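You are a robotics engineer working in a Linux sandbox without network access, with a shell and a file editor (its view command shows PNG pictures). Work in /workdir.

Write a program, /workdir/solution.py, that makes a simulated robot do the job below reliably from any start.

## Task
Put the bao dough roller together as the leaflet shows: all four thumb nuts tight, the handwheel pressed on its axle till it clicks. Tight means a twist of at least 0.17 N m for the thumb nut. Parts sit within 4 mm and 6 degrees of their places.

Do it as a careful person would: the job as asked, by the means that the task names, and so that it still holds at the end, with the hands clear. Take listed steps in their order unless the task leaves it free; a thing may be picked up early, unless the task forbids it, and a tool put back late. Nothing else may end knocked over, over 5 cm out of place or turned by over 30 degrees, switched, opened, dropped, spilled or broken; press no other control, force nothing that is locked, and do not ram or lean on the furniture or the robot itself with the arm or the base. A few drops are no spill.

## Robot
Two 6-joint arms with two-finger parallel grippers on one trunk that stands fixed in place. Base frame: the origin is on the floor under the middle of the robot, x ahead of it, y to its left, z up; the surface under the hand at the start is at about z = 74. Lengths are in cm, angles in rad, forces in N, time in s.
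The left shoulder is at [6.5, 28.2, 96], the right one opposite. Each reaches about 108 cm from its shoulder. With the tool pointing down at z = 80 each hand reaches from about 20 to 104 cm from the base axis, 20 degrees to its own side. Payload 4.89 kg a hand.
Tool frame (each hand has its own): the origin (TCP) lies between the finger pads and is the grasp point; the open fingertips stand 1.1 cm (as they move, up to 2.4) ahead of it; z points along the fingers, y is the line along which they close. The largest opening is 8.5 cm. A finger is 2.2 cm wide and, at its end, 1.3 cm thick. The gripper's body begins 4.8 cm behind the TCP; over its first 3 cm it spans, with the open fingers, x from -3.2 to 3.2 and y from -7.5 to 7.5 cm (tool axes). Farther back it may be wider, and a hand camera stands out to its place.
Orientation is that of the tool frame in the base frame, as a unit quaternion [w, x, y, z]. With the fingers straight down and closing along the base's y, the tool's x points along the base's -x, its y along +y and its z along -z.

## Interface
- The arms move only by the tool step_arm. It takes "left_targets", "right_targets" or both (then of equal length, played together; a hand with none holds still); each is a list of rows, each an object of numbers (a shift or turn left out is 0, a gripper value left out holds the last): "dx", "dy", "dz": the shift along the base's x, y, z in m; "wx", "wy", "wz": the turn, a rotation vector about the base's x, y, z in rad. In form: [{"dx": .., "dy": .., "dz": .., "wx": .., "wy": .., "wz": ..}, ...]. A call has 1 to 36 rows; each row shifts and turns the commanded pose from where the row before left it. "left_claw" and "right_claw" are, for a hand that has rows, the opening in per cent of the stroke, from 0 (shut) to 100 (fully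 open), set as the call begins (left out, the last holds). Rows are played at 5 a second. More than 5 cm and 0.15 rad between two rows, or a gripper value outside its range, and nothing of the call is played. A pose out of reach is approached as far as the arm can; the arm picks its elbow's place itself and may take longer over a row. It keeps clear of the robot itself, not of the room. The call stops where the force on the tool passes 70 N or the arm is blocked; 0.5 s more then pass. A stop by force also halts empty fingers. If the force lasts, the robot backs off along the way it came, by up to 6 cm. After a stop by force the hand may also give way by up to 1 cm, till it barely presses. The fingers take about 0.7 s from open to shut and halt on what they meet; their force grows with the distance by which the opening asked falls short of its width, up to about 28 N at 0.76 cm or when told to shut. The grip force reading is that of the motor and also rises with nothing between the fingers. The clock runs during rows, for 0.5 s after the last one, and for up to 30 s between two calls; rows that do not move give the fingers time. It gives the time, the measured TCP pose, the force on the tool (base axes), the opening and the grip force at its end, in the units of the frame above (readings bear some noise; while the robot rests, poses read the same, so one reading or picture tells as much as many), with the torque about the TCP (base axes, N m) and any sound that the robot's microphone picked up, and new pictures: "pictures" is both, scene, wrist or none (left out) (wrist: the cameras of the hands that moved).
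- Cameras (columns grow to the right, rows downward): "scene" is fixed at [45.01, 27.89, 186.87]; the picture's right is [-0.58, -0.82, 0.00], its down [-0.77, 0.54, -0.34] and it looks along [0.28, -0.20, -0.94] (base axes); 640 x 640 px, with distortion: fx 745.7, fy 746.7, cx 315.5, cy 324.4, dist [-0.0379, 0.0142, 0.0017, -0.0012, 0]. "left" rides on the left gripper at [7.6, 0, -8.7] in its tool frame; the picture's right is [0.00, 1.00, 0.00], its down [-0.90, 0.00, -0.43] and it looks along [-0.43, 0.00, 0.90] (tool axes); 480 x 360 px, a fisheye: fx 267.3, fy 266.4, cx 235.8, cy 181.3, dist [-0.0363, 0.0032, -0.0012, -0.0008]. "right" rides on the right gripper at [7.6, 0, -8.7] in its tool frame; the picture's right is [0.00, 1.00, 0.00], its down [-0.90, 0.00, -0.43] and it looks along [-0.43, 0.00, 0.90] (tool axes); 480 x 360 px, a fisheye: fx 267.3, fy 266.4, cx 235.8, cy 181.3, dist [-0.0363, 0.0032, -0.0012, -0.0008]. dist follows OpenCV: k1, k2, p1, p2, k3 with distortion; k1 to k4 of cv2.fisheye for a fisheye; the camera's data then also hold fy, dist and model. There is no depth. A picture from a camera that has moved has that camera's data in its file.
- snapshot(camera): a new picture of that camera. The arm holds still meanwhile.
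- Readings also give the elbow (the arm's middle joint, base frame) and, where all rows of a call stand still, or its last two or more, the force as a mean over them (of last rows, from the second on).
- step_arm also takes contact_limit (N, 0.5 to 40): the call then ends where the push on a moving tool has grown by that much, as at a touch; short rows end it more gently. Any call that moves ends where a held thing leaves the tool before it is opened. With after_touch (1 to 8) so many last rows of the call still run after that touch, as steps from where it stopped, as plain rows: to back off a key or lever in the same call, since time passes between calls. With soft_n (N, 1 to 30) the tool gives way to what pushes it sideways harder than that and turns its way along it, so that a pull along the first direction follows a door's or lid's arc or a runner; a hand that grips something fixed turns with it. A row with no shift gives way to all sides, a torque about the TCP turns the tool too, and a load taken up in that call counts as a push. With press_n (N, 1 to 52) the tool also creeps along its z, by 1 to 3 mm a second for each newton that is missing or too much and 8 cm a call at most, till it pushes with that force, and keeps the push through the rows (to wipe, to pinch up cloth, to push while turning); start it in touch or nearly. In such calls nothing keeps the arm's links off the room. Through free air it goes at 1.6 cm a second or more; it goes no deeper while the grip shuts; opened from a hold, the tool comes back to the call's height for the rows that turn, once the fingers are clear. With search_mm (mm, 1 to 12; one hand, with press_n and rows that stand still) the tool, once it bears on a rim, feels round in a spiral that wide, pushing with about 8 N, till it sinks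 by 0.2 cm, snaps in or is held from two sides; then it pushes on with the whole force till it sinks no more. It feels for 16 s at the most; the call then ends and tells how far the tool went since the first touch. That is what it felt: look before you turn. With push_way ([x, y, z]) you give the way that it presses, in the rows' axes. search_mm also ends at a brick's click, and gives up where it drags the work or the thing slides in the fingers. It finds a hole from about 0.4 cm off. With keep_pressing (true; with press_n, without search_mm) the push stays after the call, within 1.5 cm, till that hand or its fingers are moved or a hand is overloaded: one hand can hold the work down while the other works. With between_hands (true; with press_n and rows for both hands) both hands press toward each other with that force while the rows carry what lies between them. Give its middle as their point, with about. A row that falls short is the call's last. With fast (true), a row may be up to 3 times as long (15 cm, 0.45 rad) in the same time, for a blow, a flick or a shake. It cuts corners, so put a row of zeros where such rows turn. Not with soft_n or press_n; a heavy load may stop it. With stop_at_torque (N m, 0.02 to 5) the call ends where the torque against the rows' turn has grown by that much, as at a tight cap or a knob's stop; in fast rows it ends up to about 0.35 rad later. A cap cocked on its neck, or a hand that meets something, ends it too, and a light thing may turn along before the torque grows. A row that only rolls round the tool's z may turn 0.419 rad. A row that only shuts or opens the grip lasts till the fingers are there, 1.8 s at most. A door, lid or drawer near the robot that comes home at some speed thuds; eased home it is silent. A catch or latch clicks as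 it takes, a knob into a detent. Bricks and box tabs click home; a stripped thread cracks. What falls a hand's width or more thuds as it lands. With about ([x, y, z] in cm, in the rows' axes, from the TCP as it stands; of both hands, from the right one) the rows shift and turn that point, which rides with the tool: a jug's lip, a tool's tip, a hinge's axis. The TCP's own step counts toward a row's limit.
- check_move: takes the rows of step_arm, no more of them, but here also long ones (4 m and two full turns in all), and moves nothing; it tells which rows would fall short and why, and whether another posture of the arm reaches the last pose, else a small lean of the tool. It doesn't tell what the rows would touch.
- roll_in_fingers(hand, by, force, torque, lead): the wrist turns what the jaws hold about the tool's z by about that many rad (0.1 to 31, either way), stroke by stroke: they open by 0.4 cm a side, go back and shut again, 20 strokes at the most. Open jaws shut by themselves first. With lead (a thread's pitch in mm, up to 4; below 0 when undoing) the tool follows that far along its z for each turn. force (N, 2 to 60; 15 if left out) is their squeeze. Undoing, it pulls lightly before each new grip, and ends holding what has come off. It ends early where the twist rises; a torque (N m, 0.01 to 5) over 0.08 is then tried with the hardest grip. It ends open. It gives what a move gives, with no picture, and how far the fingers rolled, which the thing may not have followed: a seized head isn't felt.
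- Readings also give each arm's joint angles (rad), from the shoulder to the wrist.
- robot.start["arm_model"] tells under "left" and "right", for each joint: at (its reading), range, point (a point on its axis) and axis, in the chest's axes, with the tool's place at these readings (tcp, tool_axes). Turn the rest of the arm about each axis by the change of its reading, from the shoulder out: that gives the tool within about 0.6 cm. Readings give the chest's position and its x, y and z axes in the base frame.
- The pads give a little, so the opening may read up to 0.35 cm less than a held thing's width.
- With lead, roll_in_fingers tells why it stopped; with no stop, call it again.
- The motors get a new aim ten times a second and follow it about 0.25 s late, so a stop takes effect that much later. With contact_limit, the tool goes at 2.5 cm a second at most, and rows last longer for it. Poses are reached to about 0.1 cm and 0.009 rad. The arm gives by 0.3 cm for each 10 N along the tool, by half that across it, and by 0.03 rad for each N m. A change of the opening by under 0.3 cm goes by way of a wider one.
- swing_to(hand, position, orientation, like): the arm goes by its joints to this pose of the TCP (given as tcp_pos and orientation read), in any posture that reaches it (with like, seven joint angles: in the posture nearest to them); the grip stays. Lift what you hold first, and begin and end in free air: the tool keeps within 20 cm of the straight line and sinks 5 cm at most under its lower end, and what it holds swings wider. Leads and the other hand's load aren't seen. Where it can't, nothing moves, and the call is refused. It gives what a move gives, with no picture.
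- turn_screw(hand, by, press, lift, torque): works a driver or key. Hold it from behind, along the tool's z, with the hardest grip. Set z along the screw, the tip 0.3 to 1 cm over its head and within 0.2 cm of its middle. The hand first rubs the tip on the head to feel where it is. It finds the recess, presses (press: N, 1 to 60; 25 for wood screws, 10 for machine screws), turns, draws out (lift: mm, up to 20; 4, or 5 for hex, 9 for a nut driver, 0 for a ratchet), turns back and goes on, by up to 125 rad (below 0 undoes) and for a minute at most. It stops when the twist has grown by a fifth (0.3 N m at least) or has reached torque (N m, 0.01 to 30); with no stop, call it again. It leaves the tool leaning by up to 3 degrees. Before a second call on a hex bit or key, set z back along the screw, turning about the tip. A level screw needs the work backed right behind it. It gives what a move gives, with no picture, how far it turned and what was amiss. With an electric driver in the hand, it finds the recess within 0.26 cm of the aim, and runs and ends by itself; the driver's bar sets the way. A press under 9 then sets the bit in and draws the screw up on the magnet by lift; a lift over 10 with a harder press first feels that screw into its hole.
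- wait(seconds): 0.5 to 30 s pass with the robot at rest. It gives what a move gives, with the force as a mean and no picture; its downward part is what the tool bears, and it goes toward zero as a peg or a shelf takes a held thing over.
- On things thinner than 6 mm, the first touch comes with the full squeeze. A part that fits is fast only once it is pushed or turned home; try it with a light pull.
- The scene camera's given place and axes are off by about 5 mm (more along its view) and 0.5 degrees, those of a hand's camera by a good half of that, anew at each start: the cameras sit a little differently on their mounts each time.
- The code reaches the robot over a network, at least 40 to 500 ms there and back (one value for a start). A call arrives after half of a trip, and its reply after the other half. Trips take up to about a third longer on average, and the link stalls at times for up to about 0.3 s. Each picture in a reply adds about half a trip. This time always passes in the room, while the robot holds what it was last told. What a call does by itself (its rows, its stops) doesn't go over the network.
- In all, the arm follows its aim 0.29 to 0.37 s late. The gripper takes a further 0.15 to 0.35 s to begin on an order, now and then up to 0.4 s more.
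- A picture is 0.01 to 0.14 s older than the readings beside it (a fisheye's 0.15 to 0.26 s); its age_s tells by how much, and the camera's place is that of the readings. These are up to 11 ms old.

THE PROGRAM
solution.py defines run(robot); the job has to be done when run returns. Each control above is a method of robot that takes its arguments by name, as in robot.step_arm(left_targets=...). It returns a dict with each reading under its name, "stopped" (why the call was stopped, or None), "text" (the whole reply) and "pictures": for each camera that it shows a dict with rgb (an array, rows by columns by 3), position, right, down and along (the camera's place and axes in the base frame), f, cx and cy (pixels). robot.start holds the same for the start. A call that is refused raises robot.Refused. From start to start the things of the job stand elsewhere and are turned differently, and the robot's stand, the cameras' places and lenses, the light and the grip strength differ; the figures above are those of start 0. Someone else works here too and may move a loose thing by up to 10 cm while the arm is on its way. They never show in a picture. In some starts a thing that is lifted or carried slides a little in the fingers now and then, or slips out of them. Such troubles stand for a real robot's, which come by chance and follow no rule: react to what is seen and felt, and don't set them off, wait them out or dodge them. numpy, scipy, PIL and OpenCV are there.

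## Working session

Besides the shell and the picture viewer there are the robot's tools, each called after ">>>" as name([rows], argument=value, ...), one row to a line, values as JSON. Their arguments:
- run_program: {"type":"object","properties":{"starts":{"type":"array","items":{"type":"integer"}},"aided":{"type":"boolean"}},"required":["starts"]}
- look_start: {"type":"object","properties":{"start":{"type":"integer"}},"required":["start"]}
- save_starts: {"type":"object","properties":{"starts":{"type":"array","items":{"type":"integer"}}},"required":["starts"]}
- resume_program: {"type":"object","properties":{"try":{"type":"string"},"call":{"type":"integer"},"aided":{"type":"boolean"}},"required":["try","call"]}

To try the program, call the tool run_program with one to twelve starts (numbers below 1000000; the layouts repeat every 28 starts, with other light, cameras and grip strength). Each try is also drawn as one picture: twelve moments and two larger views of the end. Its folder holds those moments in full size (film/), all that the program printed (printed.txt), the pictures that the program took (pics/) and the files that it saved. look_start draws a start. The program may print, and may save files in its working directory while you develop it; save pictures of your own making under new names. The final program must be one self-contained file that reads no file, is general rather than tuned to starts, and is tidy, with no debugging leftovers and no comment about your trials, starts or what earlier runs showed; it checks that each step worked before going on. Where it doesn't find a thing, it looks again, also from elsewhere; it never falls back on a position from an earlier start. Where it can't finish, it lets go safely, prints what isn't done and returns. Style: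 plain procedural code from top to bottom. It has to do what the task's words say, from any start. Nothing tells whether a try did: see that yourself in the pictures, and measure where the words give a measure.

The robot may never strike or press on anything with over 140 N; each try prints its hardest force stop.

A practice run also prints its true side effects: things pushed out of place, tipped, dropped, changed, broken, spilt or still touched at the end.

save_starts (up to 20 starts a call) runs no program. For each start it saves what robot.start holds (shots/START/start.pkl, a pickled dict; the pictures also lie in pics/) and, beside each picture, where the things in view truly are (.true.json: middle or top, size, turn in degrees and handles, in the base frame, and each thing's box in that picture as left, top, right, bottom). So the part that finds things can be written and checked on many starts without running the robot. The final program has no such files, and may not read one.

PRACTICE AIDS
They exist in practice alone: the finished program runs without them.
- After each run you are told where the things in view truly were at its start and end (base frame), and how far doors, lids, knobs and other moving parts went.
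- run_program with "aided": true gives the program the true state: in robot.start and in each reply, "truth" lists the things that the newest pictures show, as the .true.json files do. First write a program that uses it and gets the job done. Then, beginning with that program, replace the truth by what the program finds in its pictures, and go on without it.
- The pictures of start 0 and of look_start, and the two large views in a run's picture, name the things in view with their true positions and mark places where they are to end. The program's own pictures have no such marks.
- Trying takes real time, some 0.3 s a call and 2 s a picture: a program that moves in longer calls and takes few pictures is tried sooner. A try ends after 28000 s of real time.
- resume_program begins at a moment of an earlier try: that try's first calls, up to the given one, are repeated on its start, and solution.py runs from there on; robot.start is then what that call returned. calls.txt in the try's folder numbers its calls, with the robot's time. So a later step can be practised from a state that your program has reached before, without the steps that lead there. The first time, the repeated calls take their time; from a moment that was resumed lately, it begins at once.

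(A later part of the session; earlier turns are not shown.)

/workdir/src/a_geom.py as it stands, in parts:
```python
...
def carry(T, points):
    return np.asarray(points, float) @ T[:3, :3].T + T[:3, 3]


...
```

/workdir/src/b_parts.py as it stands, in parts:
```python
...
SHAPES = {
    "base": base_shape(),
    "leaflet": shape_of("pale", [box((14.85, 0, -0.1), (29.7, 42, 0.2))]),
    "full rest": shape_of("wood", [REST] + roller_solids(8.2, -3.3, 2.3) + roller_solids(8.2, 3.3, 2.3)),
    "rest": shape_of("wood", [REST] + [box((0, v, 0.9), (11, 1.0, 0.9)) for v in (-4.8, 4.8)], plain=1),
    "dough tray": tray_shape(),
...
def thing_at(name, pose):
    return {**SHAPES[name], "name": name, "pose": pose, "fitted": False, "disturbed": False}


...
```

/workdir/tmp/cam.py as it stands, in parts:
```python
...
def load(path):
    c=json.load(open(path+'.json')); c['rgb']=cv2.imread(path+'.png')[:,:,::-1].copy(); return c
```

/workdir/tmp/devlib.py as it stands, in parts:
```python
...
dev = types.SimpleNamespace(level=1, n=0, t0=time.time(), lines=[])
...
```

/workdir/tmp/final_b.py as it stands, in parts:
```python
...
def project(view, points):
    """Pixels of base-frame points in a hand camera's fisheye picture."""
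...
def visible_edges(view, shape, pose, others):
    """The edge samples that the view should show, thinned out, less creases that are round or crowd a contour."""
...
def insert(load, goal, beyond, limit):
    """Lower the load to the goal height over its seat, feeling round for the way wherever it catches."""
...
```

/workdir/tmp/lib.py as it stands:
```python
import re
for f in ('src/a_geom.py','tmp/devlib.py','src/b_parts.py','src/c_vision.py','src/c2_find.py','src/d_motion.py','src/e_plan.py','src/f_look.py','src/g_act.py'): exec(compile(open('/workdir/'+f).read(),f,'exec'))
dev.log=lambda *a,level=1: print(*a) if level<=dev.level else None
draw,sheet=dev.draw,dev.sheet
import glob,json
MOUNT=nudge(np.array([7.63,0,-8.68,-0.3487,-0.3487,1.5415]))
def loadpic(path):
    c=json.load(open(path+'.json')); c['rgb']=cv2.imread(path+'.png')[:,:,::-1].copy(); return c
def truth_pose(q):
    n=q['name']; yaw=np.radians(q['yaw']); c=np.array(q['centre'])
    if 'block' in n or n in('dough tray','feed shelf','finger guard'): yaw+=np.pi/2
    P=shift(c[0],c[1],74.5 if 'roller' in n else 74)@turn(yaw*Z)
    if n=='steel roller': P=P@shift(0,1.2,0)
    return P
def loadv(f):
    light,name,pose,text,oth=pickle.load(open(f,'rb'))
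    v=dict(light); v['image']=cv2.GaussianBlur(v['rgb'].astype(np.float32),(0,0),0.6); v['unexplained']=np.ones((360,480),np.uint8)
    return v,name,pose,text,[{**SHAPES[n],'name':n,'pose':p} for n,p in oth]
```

>>> run_program(starts=[114,118,120,121,122,123,124,125,128,129,132,134], aided=true)

```text
start 114: the program ran to its end; ended at 1679 s after 426 calls; force stops 0; side effects: none; picture: runs/035_start114/film.png
truly, at the start (base frame, cm): brass block middle [70.3, 22.9, 75.3], turned 36.0 degrees; brass block middle [66.3, 38.7, 75.3], turned -41.0 degrees; white block middle [59.1, -0.8, 76.0], turned -7.0 degrees; white block middle [80.6, 33.6, 76.0], turned -86.0 degrees; black block middle [65.6, 13.3, 75.2], turned -69.0 degrees; black block middle [89.9, 19.3, 75.2], turned -93.0 degrees; wooden roller middle [64.5, -16.2, 76.3], turned -20.0 degrees; steel roller middle [70.3, -19.6, 76.3], turned -20.0 degrees; finger guard middle [82.2, -18.9, 75.0], turned 84.0 degrees; feed shelf middle [92.6, 37.5, 75.0], turned -76.0 degrees; dough tray middle [93.8, 9.3, 75.1], turned 167.0 degrees; thumb nut middle [81.9, 22.4, 74.7], turned -173.0 degrees; thumb nut middle [92.0, 23.3, 74.7], turned -164.0 degrees; thumb nut middle [90.2, -0.5, 74.7], turned 95.0 degrees; thumb nut middle [96.2, -18.0, 74.7], turned -157.0 degrees; handwheel middle [95.2, -11.3, 76.1], turned -166.0 degrees
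truly, at the end (base frame, cm): brass block middle [74.4, 9.0, 76.1], turned 90.0 degrees; brass block middle [74.4, -5.1, 76.1], turned -90.0 degrees; white block middle [74.5, 9.1, 79.4], turned -90.0 degrees; white block middle [74.5, -5.0, 79.4], turned -90.0 degrees; black block middle [74.5, 9.0, 82.6], turned -90.0 degrees; black block middle [74.5, -5.0, 82.6], turned -90.0 degrees; wooden roller middle [74.4, 2.0, 77.4], turned 0.0 degrees; steel roller middle [74.5, 0.9, 81.4], turned 0.0 degrees; finger guard middle [74.5, 2.0, 84.8], turned 90.0 degrees; feed shelf middle [67.4, 1.9, 79.6], turned -90.0 degrees; dough tray middle [82.0, 2.0, 75.9], turned 90.0 degrees; thumb nut middle [72.1, 9.0, 84.9], turned 170.0 degrees; thumb nut middle [76.9, -5.0, 84.9], turned 157.0 degrees; thumb nut middle [76.9, 9.0, 84.9], turned 18.0 degrees; thumb nut middle [72.1, -5.0, 84.9], turned -129.0 degrees; handwheel middle [74.5, -9.2, 81.4], turned 180.0 degrees
the thumb nut is not where it should be
The roller is put together.

start 118: the program ran to its end; ended at 2609 s after 548 calls; force stops 0; side effects: none; picture: runs/035_start118/film.png
truly, at the start (base frame, cm): brass block middle [95.0, 17.6, 75.3], turned -66.0 degrees; brass block middle [63.7, 29.3, 75.3], turned 87.0 degrees; white block middle [82.5, 31.7, 76.0], turned -18.0 degrees; white block middle [73.6, 13.4, 76.0], turned -19.0 degrees; black block middle [69.1, 23.5, 75.2], turned 103.0 degrees; black block middle [80.7, 8.6, 75.2], turned 107.0 degrees; wooden roller middle [60.4, -32.3, 76.3], turned -2.0 degrees; steel roller middle [67.0, -33.7, 76.3], turned -2.0 degrees; finger guard middle [77.4, -30.5, 75.0], turned -86.0 degrees; feed shelf middle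 [98.7, 28.7, 75.0], turned 89.0 degrees; dough tray middle [94.2, 3.7, 75.1], turned -96.0 degrees; thumb nut middle [86.4, 19.1, 74.7], turned -15.0 degrees; thumb nut middle [92.9, -24.9, 74.7], turned 99.0 degrees; thumb nut middle [92.7, -11.7, 74.7], turned -151.0 degrees; thumb nut middle [84.5, -36.3, 74.7], turned 99.0 degrees; handwheel middle [89.6, -44.3, 76.1], turned -79.0 degrees
truly, at the end (base frame, cm): brass block middle [74.5, -10.0, 76.1], turned -90.0 degrees; brass block middle [74.5, 4.0, 76.1], turned 90.0 degrees; white block middle [74.5, -10.1, 79.4], turned -90.0 degrees; white block middle [74.5, 4.0, 79.4], turned -90.0 degrees; black block middle [74.4, -10.0, 82.6], turned 90.0 degrees; black block middle [74.5, 4.0, 82.6], turned 90.0 degrees; wooden roller middle [74.5, -3.0, 77.4], turned 0.0 degrees; steel roller middle [74.5, -4.1, 81.4], turned 0.0 degrees; finger guard middle [74.5, -3.0, 84.8], turned 90.0 degrees; feed shelf middle [67.3, -3.0, 79.6], turned 90.0 degrees; dough tray middle [82.0, -3.1, 75.9], turned 90.0 degrees; thumb nut middle [72.1, 4.0, 84.9], turned -49.0 degrees; thumb nut middle [72.1, -10.0, 84.9], turned 74.0 degrees; thumb nut middle [76.9, 4.0, 84.9], turned 124.0 degrees; thumb nut middle [76.9, -10.0, 84.9], turned 53.0 degrees; handwheel middle [74.5, -14.2, 81.4], turned 176.0 degrees
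the left hand was stopped: stopped in row 13 (left hand): the held thing left the tool; the commanded pose is now the measured one
the brass block is not where it should be
the thumb nut has slipped out
the right hand was stopped: stopped in row 15 (right hand): the held thing left the tool; the commanded pose is now the measured one
the right hand was stopped: stopped in row 5 (right hand): the held thing left the tool; the commanded pose is now the measured one
The roller is put together.

start 120: the program ran to its end; ended at 1728 s after 437 calls; force stops 0; side effects: none; picture: runs/035_start120/film.png
truly, at the start (base frame, cm): brass block middle [93.7, 3.9, 75.3], turned 82.0 degrees; brass block middle [75.4, 26.1, 75.3], turned -74.0 degrees; white block middle [61.5, 18.8, 76.0], turned -81.0 degrees; white block middle [59.0, 26.2, 76.0], turned 13.0 degrees; black block middle [70.4, 33.8, 75.2], turned 7.0 degrees; black block middle [84.0, 25.4, 75.2], turned 103.0 degrees; wooden roller middle [63.8, -18.5, 76.3], turned 7.0 degrees; steel roller middle [70.5, -18.9, 76.3], turned 7.0 degrees; finger guard middle [80.0, -21.1, 75.0], turned -96.0 degrees; feed shelf middle [84.2, 36.5, 75.0], turned -127.0 degrees; dough tray middle [94.4, 13.6, 75.1], turned 116.0 degrees; thumb nut middle [77.8, -7.2, 74.7], turned -83.0 degrees; thumb nut middle [69.1, 19.7, 74.7], turned 152.0 degrees; thumb nut middle [73.6, -6.1, 74.7], turned 91.0 degrees; thumb nut middle [88.1, -21.4, 74.7], turned 167.0 degrees; handwheel middle [92.9, -36.1, 76.1], turned -147.0 degrees
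truly, at the end (base frame, cm): brass block middle [74.5, 0.0, 76.1], turned 90.0 degrees; brass block middle [74.5, 14.0, 76.1], turned -91.0 degrees; white block middle [74.5, 14.1, 79.4], turned -90.0 degrees; white block middle [74.5, -0.1, 79.4], turned 90.0 degrees; black block middle [74.5, 0.0, 82.6], turned 90.0 degrees; black block middle [74.5, 14.0, 82.6], turned 90.0 degrees; wooden roller middle [74.5, 7.0, 77.4], turned 0.0 degrees; steel roller middle [74.5, 6.0, 81.4], turned 0.0 degrees; finger guard middle [74.4, 7.1, 84.8], turned 90.0 degrees; feed shelf middle [67.3, 7.1, 79.6], turned -90.0 degrees; dough tray middle [82.0, 6.9, 75.9], turned 90.0 degrees; thumb nut middle [72.1, 0.0, 84.9], turned -76.0 degrees; thumb nut middle [72.1, 14.0, 84.9], turned 146.0 degrees; thumb nut middle [76.9, 14.0, 84.9], turned -4.0 degrees; thumb nut middle [76.9, 0.0, 84.9], turned 133.0 degrees; handwheel middle [74.6, -4.2, 81.4], turned 172.0 degrees
the brass block is not where it should be
The roller is put together.

start 121: the program ran to its end; ended at 1590 s after 408 calls; force stops 0; side effects: none; picture: runs/035_start121/film.png
truly, at the start (base frame, cm): brass block middle [77.9, 33.5, 75.3], turned 117.0 degrees; brass block middle [68.7, 25.8, 75.3], turned -84.0 degrees; white block middle [89.5, 24.6, 76.0], turned 21.0 degrees; white block middle [68.5, 36.6, 76.0], turned 176.0 degrees; black block middle [62.2, 35.5, 75.2], turned 158.0 degrees; black block middle [66.6, 17.1, 75.2], turned -58.0 degrees; wooden roller middle [63.9, -23.6, 76.3], turned 11.0 degrees; steel roller middle [70.6, -23.5, 76.3], turned 11.0 degrees; finger guard middle [85.1, -18.3, 75.0], turned -110.0 degrees; feed shelf middle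 [88.6, 37.6, 75.0], turned 90.0 degrees; dough tray middle [94.2, 10.5, 75.1], turned -27.0 degrees; thumb nut middle [82.2, 19.8, 74.7], turned -149.0 degrees; thumb nut middle [95.9, -21.0, 74.7], turned 36.0 degrees; thumb nut middle [99.6, -10.7, 74.7], turned 40.0 degrees; thumb nut middle [97.8, 2.0, 74.7], turned 52.0 degrees; handwheel middle [82.4, -40.5, 76.1], turned -74.0 degrees
truly, at the end (base frame, cm): brass block middle [74.5, -5.1, 76.1], turned 90.0 degrees; brass block middle [74.5, 9.0, 76.1], turned -90.0 degrees; white block middle [74.6, 9.0, 79.4], turned 90.0 degrees; white block middle [74.6, -5.1, 79.4], turned 90.0 degrees; black block middle [74.4, -5.0, 82.6], turned 90.0 degrees; black block middle [74.5, 9.1, 82.6], turned -90.0 degrees; wooden roller middle [74.5, 1.9, 77.4], turned -180.0 degrees; steel roller middle [74.5, 0.9, 81.4], turned 0.0 degrees; finger guard middle [74.5, 1.9, 84.8], turned -90.0 degrees; feed shelf middle [67.4, 1.9, 79.6], turned 90.0 degrees; dough tray middle [82.1, 2.0, 75.9], turned -90.0 degrees; thumb nut middle [72.1, 9.0, 84.9], turned -161.0 degrees; thumb nut middle [76.9, -5.0, 84.9], turned 6.0 degrees; thumb nut middle [72.1, -5.0, 84.9], turned 76.0 degrees; thumb nut middle [76.9, 9.0, 84.9], turned -20.0 degrees; handwheel middle [74.5, -9.2, 81.4], turned 0.0 degrees
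The roller is put together.

start 122: the program ran to its end; ended at 1560 s after 391 calls; force stops 0; side effects: none; picture: runs/035_start122/film.png
truly, at the start (base frame, cm): brass block middle [91.9, -3.4, 75.3], turned -78.0 degrees; brass block middle [71.4, 27.3, 75.3], turned -111.0 degrees; white block middle [79.1, 12.2, 76.0], turned -106.0 degrees; white block middle [60.1, 28.3, 76.0], turned 72.0 degrees; black block middle [62.1, 18.7, 75.2], turned -148.0 degrees; black block middle [70.1, 14.2, 75.2], turned -149.0 degrees; wooden roller middle [60.4, -25.8, 76.3], turned -10.0 degrees; steel roller middle [66.7, -28.1, 76.3], turned -10.0 degrees; finger guard middle [88.2, -36.7, 75.0], turned -101.0 degrees; feed shelf middle [84.0, 24.6, 75.0], turned -173.0 degrees; dough tray middle [93.9, 12.3, 75.1], turned -47.0 degrees; thumb nut middle [90.8, -9.6, 74.7], turned 127.0 degrees; thumb nut middle [60.3, -10.8, 74.7], turned -167.0 degrees; thumb nut middle [84.9, -24.5, 74.7], turned 55.0 degrees; thumb nut middle [85.9, -17.6, 74.7], turned -94.0 degrees; handwheel middle [94.5, -23.8, 76.1], turned 0.0 degrees
truly, at the end (base frame, cm): brass block middle [74.4, 4.0, 76.1], turned -90.0 degrees; brass block middle [74.4, -10.0, 76.1], turned -90.0 degrees; white block middle [74.5, 4.0, 79.4], turned -90.0 degrees; white block middle [74.5, -10.0, 79.4], turned 90.0 degrees; black block middle [74.5, -10.0, 82.6], turned -90.0 degrees; black block middle [74.5, 4.0, 82.6], turned -90.0 degrees; wooden roller middle [74.4, -3.0, 77.4], turned 0.0 degrees; steel roller middle [74.5, -4.1, 81.4], turned 0.0 degrees; finger guard middle [74.5, -3.1, 84.8], turned -90.0 degrees; feed shelf middle [67.4, -3.0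, 79.6], turned -90.0 degrees; dough tray middle [82.1, -3.0, 75.9], turned -90.0 degrees; thumb nut middle [76.9, 4.0, 84.9], turned 69.0 degrees; thumb nut middle [72.1, 4.0, 84.9], turned 171.0 degrees; thumb nut middle [76.9, -10.0, 84.9], turned 16.0 degrees; thumb nut middle [72.1, -10.0, 84.9], turned -116.0 degrees; handwheel middle [74.5, -14.3, 81.4], turned 179.0 degrees
The roller is put together.

start 123: the program ran to its end; ended at 1827 s after 437 calls; force stops 0; side effects: none; picture: runs/035_start123/film.png
truly, at the start (base frame, cm): brass block middle [75.4, 35.4, 75.3], turned -118.0 degrees; brass block middle [75.6, 22.1, 75.3], turned 10.0 degrees; white block middle [62.6, 20.8, 76.0], turned -41.0 degrees; white block middle [96.8, 30.5, 76.0], turned -171.0 degrees; black block middle [62.1, 32.6, 75.2], turned 73.0 degrees; black block middle [58.9, 8.1, 75.2], turned 29.0 degrees; wooden roller middle [63.6, -26.7, 76.3], turned -11.0 degrees; steel roller middle [69.9, -29.2, 76.3], turned -11.0 degrees; finger guard middle [84.5, -22.2, 75.0], turned 95.0 degrees; feed shelf middle [85.7, 33.3, 75.0], turned -99.0 degrees; dough tray middle [94.4, 12.8, 75.1], turned 123.0 degrees; thumb nut middle [76.3, -13.6, 74.7], turned 148.0 degrees; thumb nut middle [83.3, 18.0, 74.7], turned -176.0 degrees; thumb nut middle [104.4, -23.8, 74.7], turned 9.0 degrees; thumb nut middle [97.6, -21.5, 74.7], turned 113.0 degrees; handwheel middle [93.4, -29.1, 76.1], turned 180.0 degrees
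truly, at the end (base frame, cm): brass block middle [74.5, -5.0, 76.1], turned -91.0 degrees; brass block middle [74.4, 9.0, 76.1], turned 90.0 degrees; white block middle [74.4, 9.0, 79.4], turned -90.0 degrees; white block middle [74.5, -5.1, 79.4], turned -90.0 degrees; black block middle [74.4, -5.0, 82.6], turned 90.0 degrees; black block middle [74.5, 8.9, 82.6], turned 90.0 degrees; wooden roller middle [74.5, 2.0, 77.4], turned 0.0 degrees; steel roller middle [74.5, 0.9, 81.4], turned 0.0 degrees; finger guard middle [74.5, 2.0, 84.8], turned -90.0 degrees; feed shelf middle [67.3, 2.0, 79.6], turned -90.0 degrees; dough tray middle [82.0, 2.0, 75.9], turned 90.0 degrees; thumb nut middle [76.9, 9.0, 84.9], turned 160.0 degrees; thumb nut middle [72.1, 9.0, 84.9], turned 162.0 degrees; thumb nut middle [76.9, -5.0, 84.9], turned -73.0 degrees; thumb nut middle [72.1, -5.0, 84.9], turned 88.0 degrees; handwheel middle [74.6, -9.3, 81.4], turned 9.0 degrees
the feed shelf is not where it should be
The roller is put together.

start 124: the program ran to its end; ended at 1552 s after 425 calls; force stops 0; side effects: none; picture: runs/035_start124/film.png
truly, at the start (base frame, cm): brass block middle [92.7, 20.9, 75.3], turned 83.0 degrees; brass block middle [63.6, 14.1, 75.3], turned 82.0 degrees; white block middle [65.9, 29.3, 76.0], turned -98.0 degrees; white block middle [62.0, 36.8, 76.0], turned -74.0 degrees; black block middle [72.7, 22.1, 75.2], turned -103.0 degrees; black block middle [91.3, 14.8, 75.2], turned 52.0 degrees; wooden roller middle [63.7, -17.6, 76.3], turned -3.0 degrees; steel roller middle [70.3, -19.2, 76.3], turned -3.0 degrees; finger guard middle [80.6, -26.5, 75.0], turned -78.0 degrees; feed shelf middle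 [87.6, 34.3, 75.0], turned 21.0 degrees; dough tray middle [93.0, 2.0, 75.1], turned 87.0 degrees; thumb nut middle [83.7, 16.6, 74.7], turned -75.0 degrees; thumb nut middle [75.0, 14.4, 74.7], turned 65.0 degrees; thumb nut middle [87.5, -14.7, 74.7], turned -166.0 degrees; thumb nut middle [89.3, -30.4, 74.7], turned -105.0 degrees; handwheel middle [96.4, -24.9, 76.1], turned -20.0 degrees
truly, at the end (base frame, cm): brass block middle [74.5, -5.1, 76.1], turned 90.0 degrees; white block middle [74.5, 8.9, 79.4], turned -90.0 degrees; white block middle [74.4, -5.0, 79.4], turned -90.0 degrees; black block middle [74.5, 9.0, 82.6], turned -90.0 degrees; black block middle [74.5, -5.1, 82.6], turned -90.0 degrees; wooden roller middle [74.5, 1.8, 77.4], turned 0.0 degrees; steel roller middle [74.5, 0.8, 81.4], turned 0.0 degrees; finger guard middle [74.6, 2.0, 84.8], turned 90.0 degrees; feed shelf middle [67.4, 2.0, 79.6], turned 90.0 degrees; dough tray middle [81.9, 2.0, 75.9], turned 90.0 degrees; thumb nut middle [87.5, -14.7, 74.7], turned -166.0 degrees; thumb nut middle [89.3, -30.4, 74.7], turned -105.0 degrees; handwheel middle [96.4, -24.9, 76.1], turned -20.0 degrees; steamer basket middle [79.5, -61.0, 76.6], turned -50.0 degrees; wooden cradle middle [67.2, -17.8, 74.6], turned -93.0 degrees
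the left hand was stopped: stopped in row 5 (left hand): the held thing left the tool; the commanded pose is now the measured one
the thumb nut is not where it should be
the thumb nut is not where it should be
the thumb nut is not where it should be
the thumb nut is not where it should be
the thumb nut is not where it should be
the thumb nut is not where it should be
the thumb nut is not where it should be
Not fitted: thumb nut, thumb nut, thumb nut, thumb nut, handwheel

start 125: the program ran to its end; ended at 1727 s after 411 calls; force stops 0; side effects: none; picture: runs/035_start125/film.png
truly, at the start (base frame, cm): brass block middle [61.1, 11.2, 75.3], turned -11.0 degrees; brass block middle [77.7, 18.4, 75.3], turned -33.0 degrees; white block middle [72.0, 37.0, 76.0], turned -10.0 degrees; white block middle [61.6, -3.5, 76.0], turned 15.0 degrees; black block middle [67.4, 22.5, 75.2], turned -2.0 degrees; black block middle [68.1, 29.2, 75.2], turned 100.0 degrees; wooden roller middle [63.9, -28.3, 76.3], turned 2.0 degrees; steel roller middle [70.6, -29.2, 76.3], turned 2.0 degrees; finger guard middle [81.6, -28.7, 75.0], turned -114.0 degrees; feed shelf middle [92.2, 27.8, 75.0], turned -158.0 degrees; dough tray middle [93.9, 10.1, 75.1], turned 38.0 degrees; thumb nut middle [74.0, 12.2, 74.7], turned -14.0 degrees; thumb nut middle [105.2, -35.1, 74.7], turned -33.0 degrees; thumb nut middle [58.6, -11.8, 74.7], turned -109.0 degrees; thumb nut middle [65.6, -16.5, 74.7], turned -75.0 degrees; handwheel middle [93.9, -28.3, 76.1], turned 35.0 degrees
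truly, at the end (base frame, cm): brass block middle [74.5, -10.0, 76.1], turned -90.0 degrees; brass block middle [74.6, 4.1, 76.1], turned -90.0 degrees; white block middle [74.5, -10.0, 79.4], turned -90.0 degrees; white block middle [74.5, 4.0, 79.4], turned -90.0 degrees; black block middle [74.5, 4.0, 82.6], turned -90.0 degrees; black block middle [74.5, -9.9, 82.6], turned 90.0 degrees; wooden roller middle [74.6, -2.9, 77.4], turned 0.0 degrees; steel roller middle [74.5, -4.1, 81.4], turned 0.0 degrees; finger guard middle [74.5, -2.9, 84.8], turned 90.0 degrees; feed shelf middle [67.3, -2.9, 79.6], turned -90.0 degrees; dough tray middle [82.1, -2.9, 75.9], turned -90.0 degrees; thumb nut middle [72.1, 4.0, 84.9], turned -44.0 degrees; thumb nut middle [76.9, -10.0, 84.9], turned -128.0 degrees; thumb nut middle [72.1, -10.0, 84.9], turned -120.0 degrees; thumb nut middle [76.9, 4.0, 84.9], turned -90.0 degrees; handwheel middle [74.4, -14.2, 81.4], turned 1.0 degrees
the dough tray is not where it should be
The roller is put together.

start 128: the program ran to its end; ended at 1882 s after 438 calls; force stops 0; side effects: none; picture: runs/035_start128/film.png
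truly, at the start (base frame, cm): brass block middle [69.3, 17.8, 75.3], turned -118.0 degrees; brass block middle [58.6, -5.2, 75.3], turned -161.0 degrees; white block middle [91.9, 39.5, 76.0], turned 136.0 degrees; white block middle [82.4, 43.0, 76.0], turned -126.0 degrees; black block middle [64.6, 24.9, 75.2], turned -79.0 degrees; black block middle [73.0, 27.1, 75.2], turned 79.0 degrees; wooden roller middle [61.1, -26.7, 76.3], turned 15.0 degrees; steel roller middle [67.8, -26.2, 76.3], turned 15.0 degrees; finger guard middle [79.4, -25.5, 75.0], turned -84.0 degrees; feed shelf middle [84.1, 23.9, 75.0], turned 94.0 degrees; dough tray middle [93.1, 12.0, 75.1], turned -92.0 degrees; thumb nut middle [99.5, 22.1, 74.7], turned -92.0 degrees; thumb nut middle [96.9, 2.0, 74.7], turned -58.0 degrees; thumb nut middle [75.7, -10.6, 74.7], turned 170.0 degrees; thumb nut middle [92.2, -29.6, 74.7], turned -110.0 degrees; handwheel middle [88.6, -12.1, 76.1], turned -81.0 degrees
truly, at the end (base frame, cm): brass block middle [74.5, 9.0, 76.1], turned -90.0 degrees; brass block middle [74.5, -5.1, 76.1], turned -90.0 degrees; white block middle [74.5, -5.0, 79.4], turned 90.0 degrees; white block middle [74.5, 9.0, 79.4], turned -90.0 degrees; black block middle [74.5, -5.0, 82.6], turned -89.0 degrees; black block middle [74.4, 9.0, 82.6], turned 90.0 degrees; wooden roller middle [74.5, 1.9, 77.4], turned -180.0 degrees; steel roller middle [74.5, 0.9, 81.4], turned 0.0 degrees; finger guard middle [74.6, 1.9, 84.8], turned 90.0 degrees; feed shelf middle [67.3, 1.9, 79.6], turned 90.0 degrees; dough tray middle [82.0, 2.0, 75.9], turned -90.0 degrees; thumb nut middle [76.9, -5.0, 84.9], turned 119.0 degrees; thumb nut middle [76.9, 9.0, 84.9],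 turned 151.0 degrees; thumb nut middle [72.1, 9.0, 84.9], turned -9.0 degrees; thumb nut middle [72.1, -5.0, 84.9], turned -138.0 degrees; handwheel middle [74.5, -9.2, 81.4], turned -180.0 degrees
the black block is not where it should be
The roller is put together.

start 129: the program ran to its end; ended at 2111 s after 417 calls; force stops 0; side effects: none; picture: runs/035_start129/film.png
truly, at the start (base frame, cm): brass block middle [77.5, 21.9, 75.3], turned 84.0 degrees; brass block middle [65.6, 17.6, 75.3], turned 166.0 degrees; white block middle [60.2, 14.5, 76.0], turned 152.0 degrees; white block middle [88.5, 37.3, 76.0], turned -120.0 degrees; black block middle [71.6, 30.2, 75.2], turned -86.0 degrees; black block middle [65.1, 26.8, 75.2], turned 90.0 degrees; wooden roller middle [60.1, -20.6, 76.3], turned -5.0 degrees; steel roller middle [66.5, -22.4, 76.3], turned -5.0 degrees; finger guard middle [75.1, -23.3, 75.0], turned 92.0 degrees; feed shelf middle [91.3, 24.6, 75.0], turned -94.0 degrees; dough tray middle [94.2, -10.2, 75.1], turned 151.0 degrees; thumb nut middle [83.4, -22.6, 74.7], turned 148.0 degrees; thumb nut middle [78.0, 14.7, 74.7], turned 55.0 degrees; thumb nut middle [95.7, -21.4, 74.7], turned 21.0 degrees; thumb nut middle [92.7, 3.5, 74.7], turned 10.0 degrees; handwheel middle [92.2, -35.4, 76.1], turned 74.0 degrees
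truly, at the end (base frame, cm): brass block middle [74.5, -5.0, 76.1], turned 89.0 degrees; brass block middle [74.4, 9.0, 76.1], turned 90.0 degrees; white block middle [74.5, 9.0, 79.4], turned 90.0 degrees; white block middle [74.5, -5.0, 79.4], turned -90.0 degrees; black block middle [74.4, -5.0, 82.6], turned -90.0 degrees; black block middle [74.5, 9.0, 82.6], turned 90.0 degrees; wooden roller middle [74.5, 2.1, 77.4], turned -180.0 degrees; steel roller middle [74.5, 0.9, 81.4], turned 0.0 degrees; finger guard middle [74.5, 2.0, 84.8], turned 90.0 degrees; feed shelf middle [67.3, 2.1, 79.6], turned -90.0 degrees; dough tray middle [82.1, 2.1, 75.9], turned -90.0 degrees; thumb nut middle [72.1, -5.0, 84.9], turned 138.0 degrees; thumb nut middle [72.1, 9.0, 84.9], turned 117.0 degrees; thumb nut middle [76.9, -5.0, 84.9], turned -12.0 degrees; thumb nut middle [76.9, 9.0, 84.9], turned -78.0 degrees; handwheel middle [74.5, -9.2, 81.4], turned 1.0 degrees
The roller is put together.

start 132: the program ran to its end; ended at 2222 s after 510 calls; force stops 0; side effects: none; picture: runs/035_start132/film.png
truly, at the start (base frame, cm): brass block middle [60.7, 16.5, 75.3], turned 116.0 degrees; brass block middle [71.8, -11.9, 75.3], turned 63.0 degrees; white block middle [59.6, 3.1, 76.0], turned 71.0 degrees; white block middle [71.4, 18.3, 76.0], turned -149.0 degrees; black block middle [63.4, 26.3, 75.2], turned 76.0 degrees; black block middle [66.3, 36.8, 75.2], turned -34.0 degrees; wooden roller middle [61.3, -28.9, 76.3], turned 20.0 degrees; steel roller middle [67.9, -27.7, 76.3], turned 20.0 degrees; finger guard middle [79.5, -25.7, 75.0], turned -96.0 degrees; feed shelf middle [89.1, 30.8, 75.0], turned 96.0 degrees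; dough tray middle [95.4, 8.8, 75.1], turned 59.0 degrees; thumb nut middle [92.6, 18.1, 74.7], turned -4.0 degrees; thumb nut middle [85.9, 20.6, 74.7], turned 76.0 degrees; thumb nut middle [87.7, -17.1, 74.7], turned 151.0 degrees; thumb nut middle [94.1, -20.2, 74.7], turned 150.0 degrees; handwheel middle [97.4, -31.0, 76.1], turned 140.0 degrees
truly, at the end (base frame, cm): brass block middle [74.6, 9.0, 76.1], turned -90.0 degrees; brass block middle [74.5, -5.0, 76.1], turned 90.0 degrees; white block middle [74.5, -4.9, 79.4], turned 90.0 degrees; white block middle [74.5, 9.1, 79.4], turned -90.0 degrees; black block middle [74.5, 9.0, 82.6], turned 90.0 degrees; black block middle [74.5, -5.0, 82.6], turned -90.0 degrees; wooden roller middle [74.5, 2.1, 77.4], turned 0.0 degrees; steel roller middle [74.5, 0.9, 81.4], turned 0.0 degrees; finger guard middle [74.4, 2.0, 84.8], turned 90.0 degrees; feed shelf middle [67.3, 1.9, 79.6], turned 90.0 degrees; dough tray middle [82.1, 2.0, 75.9], turned -90.0 degrees; thumb nut middle [76.9, 9.0, 84.9], turned -157.0 degrees; thumb nut middle [72.1, 9.0, 84.9], turned 58.0 degrees; thumb nut middle [72.1, -5.0, 84.9], turned 146.0 degrees; thumb nut middle [76.9, -5.0, 84.9], turned 121.0 degrees; handwheel middle [74.5, -9.2, 81.4], turned 177.0 degrees
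the left hand was stopped: stopped in row 2 (left hand): the held thing left the tool; the commanded pose is now the measured one
the right hand was stopped: stopped in row 23 (right hand): the held thing left the tool; the commanded pose is now the measured one
The roller is put together.

start 134: the program ran to its end; ended at 1836 s after 462 calls; force stops 0; side effects: none; picture: runs/035_start134/film.png
truly, at the start (base frame, cm): brass block middle [60.7, -8.4, 75.3], turned -124.0 degrees; brass block middle [70.0, 20.7, 75.3], turned 96.0 degrees; white block middle [79.8, 22.4, 76.0], turned 95.0 degrees; white block middle [59.5, 11.5, 76.0], turned -176.0 degrees; black block middle [65.9, 27.4, 75.2], turned 4.0 degrees; black block middle [77.7, 38.9, 75.2], turned 85.0 degrees; wooden roller middle [62.5, -25.4, 76.3], turned -9.0 degrees; steel roller middle [68.9, -27.6, 76.3], turned -9.0 degrees; finger guard middle [80.7, -35.5, 75.0], turned -84.0 degrees; feed shelf middle [92.3, 25.8, 75.0], turned -36.0 degrees; dough tray middle [92.4, 14.1, 75.1], turned -177.0 degrees; thumb nut middle [97.0, 7.4, 74.7], turned 16.0 degrees; thumb nut middle [85.3, -22.5, 74.7], turned -21.0 degrees; thumb nut middle [79.0, -20.2, 74.7], turned -19.0 degrees; thumb nut middle [99.4, -27.4, 74.7], turned 71.0 degrees; handwheel middle [93.7, 1.4, 76.1], turned 176.0 degrees
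truly, at the end (base frame, cm): brass block middle [74.5, -5.0, 76.1], turned -90.0 degrees; brass block middle [74.5, 9.0, 76.1], turned 90.0 degrees; white block middle [74.5, 9.0, 79.4], turned 90.0 degrees; white block middle [74.5, -5.0, 79.4], turned -90.0 degrees; black block middle [74.5, 9.0, 82.6], turned 90.0 degrees; black block middle [74.5, -4.9, 82.6], turned 90.0 degrees; wooden roller middle [74.5, 2.0, 77.4], turned 0.0 degrees; steel roller middle [74.5, 0.9, 81.4], turned 0.0 degrees; finger guard middle [74.4, 2.0, 84.8], turned 90.0 degrees; feed shelf middle [67.3, 2.1, 79.6], turned -90.0 degrees; dough tray middle [82.0, 2.0, 75.9], turned 90.0 degrees; thumb nut middle [72.1, 9.0, 84.9], turned -127.0 degrees; thumb nut middle [72.1, -5.0, 84.9], turned -52.0 degrees; thumb nut middle [76.9, 9.0, 84.9], turned -55.0 degrees; thumb nut middle [76.9, -5.0, 84.9], turned 14.0 degrees; handwheel middle [74.6, -9.2, 81.4], turned 1.0 degrees
the feed shelf is not where it should be
the right hand was stopped: stopped in row 23 (right hand): the held thing left the tool; the commanded pose is now the measured one
there is no way to take the handwheel
The roller is put together.
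```

```bash
cd /workdir; grep -n "" runs/035_start124/log.txt | sed -n '/STEP thumb nut/,$p' | cut -c1-230 | head -70; ls runs/035_start124 | grep -E "^h" | tr '\n' ' '
```

```text
172:[  913.1 c299] STEP thumb nut [75.064 14.392 74.   ]
173:[  913.1 c299]   plan halfway left tilt 8 width 2.2 gap 2.9 drop 0 seat [77.506 15.983 74.   ] up [0. 0. 1.] cost 0.56
174:[  925.2 c302]     sight thumb nut [75.04  14.463 74.   ] off 0.074 support 0.68 err [0.04 0.06 0.  ] tilt 0
175:[  929.5 c303]     sight thumb nut [75.039 14.468 74.   ] off 0.006 support 0.0 err [0.04 0.07 0.  ] tilt 0
176:[  929.5 c303] TROUBLE the thumb nut is not where it should be
177:[  988.6 c317]     fallen thumb nut [75.037 14.405 74.761] up [0.022 0.016 1.   ] 0.82 err [0.03 0.01 0.08] tilt 0
178:[ 1012.0 c320]     fallen thumb nut [75.026 14.396 74.723] up [-0.011  0.005  1.   ] 0.78 err [ 0.03 -0.    0.04] tilt 0
179:[ 1012.0 c320] STEP thumb nut [75.048 14.382 74.   ]
180:[ 1012.0 c320]   plan halfway left tilt 8 width 2.2 gap 2.9 drop 0 seat [77.506 15.983 74.   ] up [0. 0. 1.] cost 0.56
181:[ 1023.0 c322]     sight thumb nut [75.063 14.439 74.   ] off 0.058 support 0.65 err [0.06 0.04 0.  ] tilt 0
182:[ 1027.2 c323]     sight thumb nut [75.067 14.44  74.   ] off 0.005 support 0.0 err [0.07 0.04 0.  ] tilt 0
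183:[ 1027.2 c323] TROUBLE the thumb nut is not where it should be
184:[ 1085.2 c337]     fallen thumb nut [74.975 14.439 74.791] up [0.032 0.031 0.999] 0.82 err [-0.03  0.05  0.11] tilt 0
185:[ 1108.6 c340]     fallen thumb nut [75.007 14.383 74.709] up [-0.024  0.017  1.   ] 0.8 err [ 0.01 -0.02  0.03] tilt 0
186:[ 1108.6 c340] STEP thumb nut [75.02  14.372 74.   ]
187:[ 1108.6 c340]   plan halfway left tilt 8 width 2.2 gap 2.9 drop 0 seat [77.506 15.983 74.   ] up [0. 0. 1.] cost 0.56
188:[ 1120.2 c342]     sight thumb nut [75.059 14.447 74.   ] off 0.084 support 0.63 err [0.06 0.05 0.  ] tilt 0
189:[ 1124.5 c343]     sight thumb nut [75.114 14.416 74.   ] off 0.063 support 0.0 err [0.11 0.02 0.  ] tilt 0
190:[ 1124.5 c343] TROUBLE the thumb nut is not where it should be
191:[ 1183.0 c357]     fallen thumb nut [75.047 14.396 74.697] up [0.026 0.017 1.   ] 0.8 err [ 0.05 -0.    0.02] tilt 0
192:[ 1207.3 c360]     fallen thumb nut [75.037 14.375 74.707] up [ 0.013 -0.024  1.   ] 0.79 err [ 0.04 -0.03  0.03] tilt 0
193:[ 1207.3 c360] STEP thumb nut [75.045 14.374 74.   ]
194:[ 1207.3 c360]   plan halfway left tilt 8 width 2.2 gap 2.9 drop 0 seat [77.506 15.983 74.   ] up [0. 0. 1.] cost 0.56
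195:[ 1222.8 c362]     sight thumb nut [75.051 14.422 74.   ] off 0.048 support 0.67 err [0.05 0.02 0.  ] tilt 0
196:[ 1227.1 c363]     sight thumb nut [75.052 14.423 74.   ] off 0.001 support 0.0 err [0.05 0.02 0.  ] tilt 0
197:[ 1227.1 c363] TROUBLE the thumb nut is not where it should be
198:[ 1285.7 c377]     fallen thumb nut [75.014 14.386 74.708] up [-0.027 -0.023  0.999] 0.8 err [ 0.02 -0.01  0.03] tilt 0
199:[ 1312.0 c380]     fallen thumb nut [75.033 14.381 74.677] up [ 0.013 -0.028  1.   ] 0.8 err [ 0.03 -0.02 -0.  ] tilt 0
200:[ 1312.0 c380] STEP thumb nut [75.025 14.385 74.   ]
201:[ 1312.0 c380]   plan halfway left tilt 8 width 2.2 gap 2.9 drop 0 seat [77.506 15.983 74.   ] up [0. 0. 1.] cost 0.56
202:[ 1328.2 c382]     sight thumb nut [75.051 14.43  74.   ] off 0.051 support 0.67 err [0.05 0.03 0.  ] tilt 0
203:[ 1332.4 c383]     sight thumb nut [75.054 14.429 74.   ] off 0.003 support 0.0 err [0.05 0.03 0.  ] tilt 0
204:[ 1332.4 c383] TROUBLE the thumb nut is not where it should be
205:[ 1390.6 c397]     fallen thumb nut [75.005 14.431 74.787] up [-0.01  -0.008  1.   ] 0.78 err [0.01 0.03 0.11] tilt 0
206:[ 1416.5 c400]     fallen thumb nut [75.015 14.412 74.744] up [ 0.015 -0.01   1.   ] 0.78 err [0.01 0.01 0.06] tilt 0
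207:[ 1416.5 c400] STEP thumb nut [75.036 14.381 74.   ]
208:[ 1416.5 c400]   plan halfway left tilt 8 width 2.2 gap 2.9 drop 0 seat [77.506 15.983 74.   ] up [0. 0. 1.] cost 0.56
209:[ 1431.8 c402]     sight thumb nut [75.121 14.366 74.   ] off 0.086 support 0.62 err [ 0.12 -0.03  0.  ] tilt 0
210:[ 1436.1 c403]     sight thumb nut [75.131 14.378 74.   ] off 0.014 support 0.0 err [ 0.13 -0.02  0.  ] tilt 0
211:[ 1436.1 c403] TROUBLE the thumb nut is not where it should be
212:[ 1494.9 c417]     fallen thumb nut [75.05  14.398 74.7  ] up [0.022 0.016 1.   ] 0.78 err [0.05 0.   0.02] tilt 0
213:[ 1521.1 c420]     fallen thumb nut [75.019 14.386 74.731] up [ 0.01  -0.012  1.   ] 0.77 err [ 0.02 -0.01  0.05] tilt 0
214:[ 1521.1 c420] STEP thumb nut [75.049 14.379 74.   ]
215:[ 1521.1 c420]   plan halfway left tilt 8 width 2.2 gap 2.9 drop 0 seat [77.506 15.983 74.   ] up [0. 0. 1.] cost 0.56
216:[ 1536.5 c422]     sight thumb nut [75.121 14.413 74.   ] off 0.08 support 0.7 err [0.12 0.01 0.  ] tilt 0
217:[ 1540.8 c423]     sight thumb nut [75.077 14.44  74.   ] off 0.051 support 0.0 err [0.08 0.04 0.  ] tilt 0
218:[ 1540.8 c423] TROUBLE the thumb nut is not where it should be
h0159.pkl h0162.pkl h0317.pkl h0320.pkl h0337.pkl h0340.pkl h0357.pkl h0360.pkl h0377.pkl h0380.pkl h0397.pkl h0400.pkl h0417.pkl h0420.pkl 
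```

```bash
cd /workdir; for s in 118 132 134 114; do echo == $s; grep -E "TROUBLE|fallen|righting|LOST|None" runs/035_start$s/log.txt | grep -v TEXT| cut -c1-190; done
```

```text
== 118
[  262.1 c89] TROUBLE the left hand was stopped: stopped in row 13 (left hand): the held thing left the tool; the commanded pose is now the measured one
[  311.0 c104]     fallen brass block [79.511  6.417 75.5  ] up [0.098 0.965 0.243] 0.82 err [0.01 0.02 0.  ] tilt 77
[  351.5 c107]     fallen brass block [79.519  6.406 75.537] up [-0.111 -0.968  0.226] 0.76 err [0.02 0.01 0.04] tilt 77
[  386.9 c110]     fallen black block [81.112  9.623 75.271] up [-0.009  0.003  1.   ] 0.88 err [0.01 0.02 0.07] tilt 0
[  424.3 c113]     fallen black block [81.109  9.617 75.286] up [-0.005  0.007  1.   ] 0.88 err [0.01 0.02 0.09] tilt 0
[  424.3 c113]   plan righting left tilt 0 width 6.6 gap 7.3 drop 0 seat [73.507 35.664 74.4  ] up [-0.    -0.5    0.866] cost 6.56
[  493.6 c130]     fallen brass block [73.577 35.954 75.426] up [0.003 0.001 1.   ] 0.82 err [-0.02 -0.05  0.13] tilt 0
[  531.2 c133]     fallen brass block [73.579 35.958 75.391] up [-0.     0.009  1.   ] 0.81 err [-0.02 -0.04  0.09] tilt 0
[  561.0 c136] TROUBLE the brass block is not where it should be
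[  613.3 c150]     fallen brass block [65.613 40.84  75.425] up [-0.003  0.002  1.   ] 0.74 err [0.01 0.04 0.12] tilt 0
[  651.7 c153]     fallen brass block [65.636 40.841 75.39 ] up [-0.001  0.002  1.   ] 0.76 err [0.04 0.04 0.09] tilt 0
[ 1523.5 c369]     LOST 0.0 [{'name': 'thumb nut', 'centre': [72.1, 4.0, 84.9], 'size': [2.2, 2.1, 1.4], 'yaw': -49.0, 'tilt': 0, 'foot_top_z': [84.2, 85.6]}, {'name': 'thumb nut', 'centre':
[ 1523.5 c369] TROUBLE the thumb nut has slipped out
[ 1575.8 c384]     fallen thumb nut [ 89.434 -12.946  74.808] up [0.015 0.006 1.   ] 0.79 err [-0.07  0.05  0.13] tilt 0
[ 1598.2 c387]     fallen thumb nut [ 89.467 -12.944  74.785] up [-0.004  0.025  1.   ] 0.8 err [-0.03  0.05  0.1 ] tilt 0
[ 2075.2 c453] TROUBLE the right hand was stopped: stopped in row 15 (right hand): the held thing left the tool; the commanded pose is now the measured one
[ 2123.4 c468]     fallen thumb nut [ 79.822 -20.148  74.782] up [-0.036  0.001  0.999] 0.74 err [0.02 0.06 0.1 ] tilt 0
[ 2147.3 c471]     fallen thumb nut [ 79.862 -20.156  74.787] up [ 0.028 -0.016  0.999] 0.75 err [0.06 0.05 0.11] tilt 0
[ 2422.9 c507] TROUBLE the right hand was stopped: stopped in row 5 (right hand): the held thing left the tool; the commanded pose is now the measured one
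[ 2471.1 c522]     fallen handwheel [ 89.409 -43.887  76.172] up [-0.028 -0.02   0.999] 0.74 err [ 0.04 -0.01  0.13] tilt 0
[ 2518.6 c525]     fallen handwheel [ 89.383 -43.878  76.172] up [-0.009 -0.007  1.   ] 0.69 err [-0.01  0.01  0.09] tilt 0
== 132
[  234.5 c76] TROUBLE the left hand was stopped: stopped in row 2 (left hand): the held thing left the tool; the commanded pose is now the measured one
[  288.3 c91]     fallen brass block [59.777 18.503 74.913] up [-0.01  -1.     0.017] 0.82 err [-0.02  0.    0.11] tilt 90
[  324.2 c94]     fallen brass block [59.782 18.503 74.92 ] up [-0.004  1.     0.008] 0.77 err [-0.02  0.    0.12] tilt 90
[  324.2 c94]   plan righting left tilt 0 width 6.6 gap 8.4 drop 0 seat [77.484 30.191 74.104] up [0.    0.131 0.991] cost 1.71
[  402.3 c111]     fallen brass block [77.56  30.183 75.353] up [-0.016  0.001  1.   ] 0.8 err [ 0.06 -0.02  0.05] tilt 0
[  442.2 c114]     fallen brass block [77.541 30.202 75.392] up [-0.   -0.01  1.  ] 0.76 err [0.04 0.   0.09] tilt 0
[ 1916.3 c450] TROUBLE the right hand was stopped: stopped in row 23 (right hand): the held thing left the tool; the commanded pose is now the measured one
[ 1971.8 c465]     fallen handwheel [ 86.615 -15.216  76.045] up [ 0.516 -0.064 -0.854] 0.72 err [ 0.03 -0.03 -0.06] tilt 148
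[ 2019.5 c468]     fallen handwheel [ 86.607 -15.297  76.058] up [ 0.511  0.067 -0.857] 0.66 err [ 0.02 -0.02 -0.04] tilt 148
[ 2019.5 c468]   plan righting right tilt 0 width 5.6 gap 7.4 drop 0 seat [ 87.511 -20.491  75.665] up [0.609 0.    0.793] cost 2.41
[ 2088.8 c484]     fallen handwheel [ 87.644 -19.132  76.155] up [-0.043  0.04   0.998] 0.72 err [-0.08 -0.1   0.15] tilt 0
[ 2136.4 c487]     fallen handwheel [ 87.652 -19.089  76.072] up [-0.022 -0.007  1.   ] 0.71 err [-0.03 -0.01  0.02] tilt 0
== 134
[  134.5 c38] TROUBLE the feed shelf is not where it should be
[  186.4 c52]     fallen feed shelf [91.032 18.466 74.866] up [-0.017 -0.     1.   ] 0.67 err [-0.17  0.17 -0.13] tilt 0
[  235.2 c55]     fallen feed shelf [91.252 18.283 74.938] up [-0.008 -0.009  1.   ] 0.64 err [ 0.05 -0.02 -0.06] tilt 0
[ 1422.3 c368] TROUBLE the right hand was stopped: stopped in row 23 (right hand): the held thing left the tool; the commanded pose is now the measured one
[ 1468.6 c383]     fallen thumb nut [ 83.772 -11.452  74.732] up [ 0.018 -0.011  1.   ] 0.85 err [-0.03  0.05  0.05] tilt 0
[ 1490.2 c386]     fallen thumb nut [ 83.744 -11.459  74.765] up [ 0.018 -0.004  1.   ] 0.82 err [-0.06  0.04  0.08] tilt 0
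[ 1745.8 c429]   plan direct None
[ 1745.8 c429] TROUBLE there is no way to take the handwheel
== 114
[  567.0 c228] TROUBLE the thumb nut is not where it should be
[  618.6 c242]     fallen thumb nut [78.561 27.425 74.719] up [-0.019 -0.029  0.999] 0.68 err [-0.05  0.02  0.04] tilt 0
[  643.1 c245]     fallen thumb nut [78.55  27.375 74.776] up [ 0.013 -0.041  0.999] 0.74 err [-0.05 -0.03  0.09] tilt 0
```

```bash
cd /workdir; ls runs/035_start124 | grep -E "^v030[23]"; python3 - <<'E'
import sys; sys.path.insert(0,'tmp')
from lib import *
import pickle,glob
ims=[]
for f in sorted(glob.glob('runs/035_start124/v030[23]*.pkl')):
    light,name,pose,text,oth=pickle.load(open(f,'rb'))
    ims.append(cv2.resize(light['rgb'],None,fx=1.5,fy=1.5))
    v=dict(light); v['image']=cv2.GaussianBlur(v['rgb'].astype(np.float32),(0,0),.6); v['unexplained']=np.ones((360,480),np.uint8)
    O=[thing_at(n,p) for n,p in oth]
    print(f,text,len(visible_edges(v,SHAPES[name],pose,O)),len(visible_edges(v,SHAPES[name],pose,[])), v['pose'][:3,3], project(v,carry(pose,[0,0,.7])))
dev.sheet(ims,'tmp/a.png',2)
E
```

```text
v0302_062.pkl
v0303_063.pkl
runs/035_start124/v0302_062.pkl s0.68 o0.07 42 42 [72.648  8.645 91.991] [232.824 192.123]
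runs/035_start124/v0303_063.pkl s0.00 o0.01 0 58 [72.518  8.455 85.881] [230.224 239.65 ]
```

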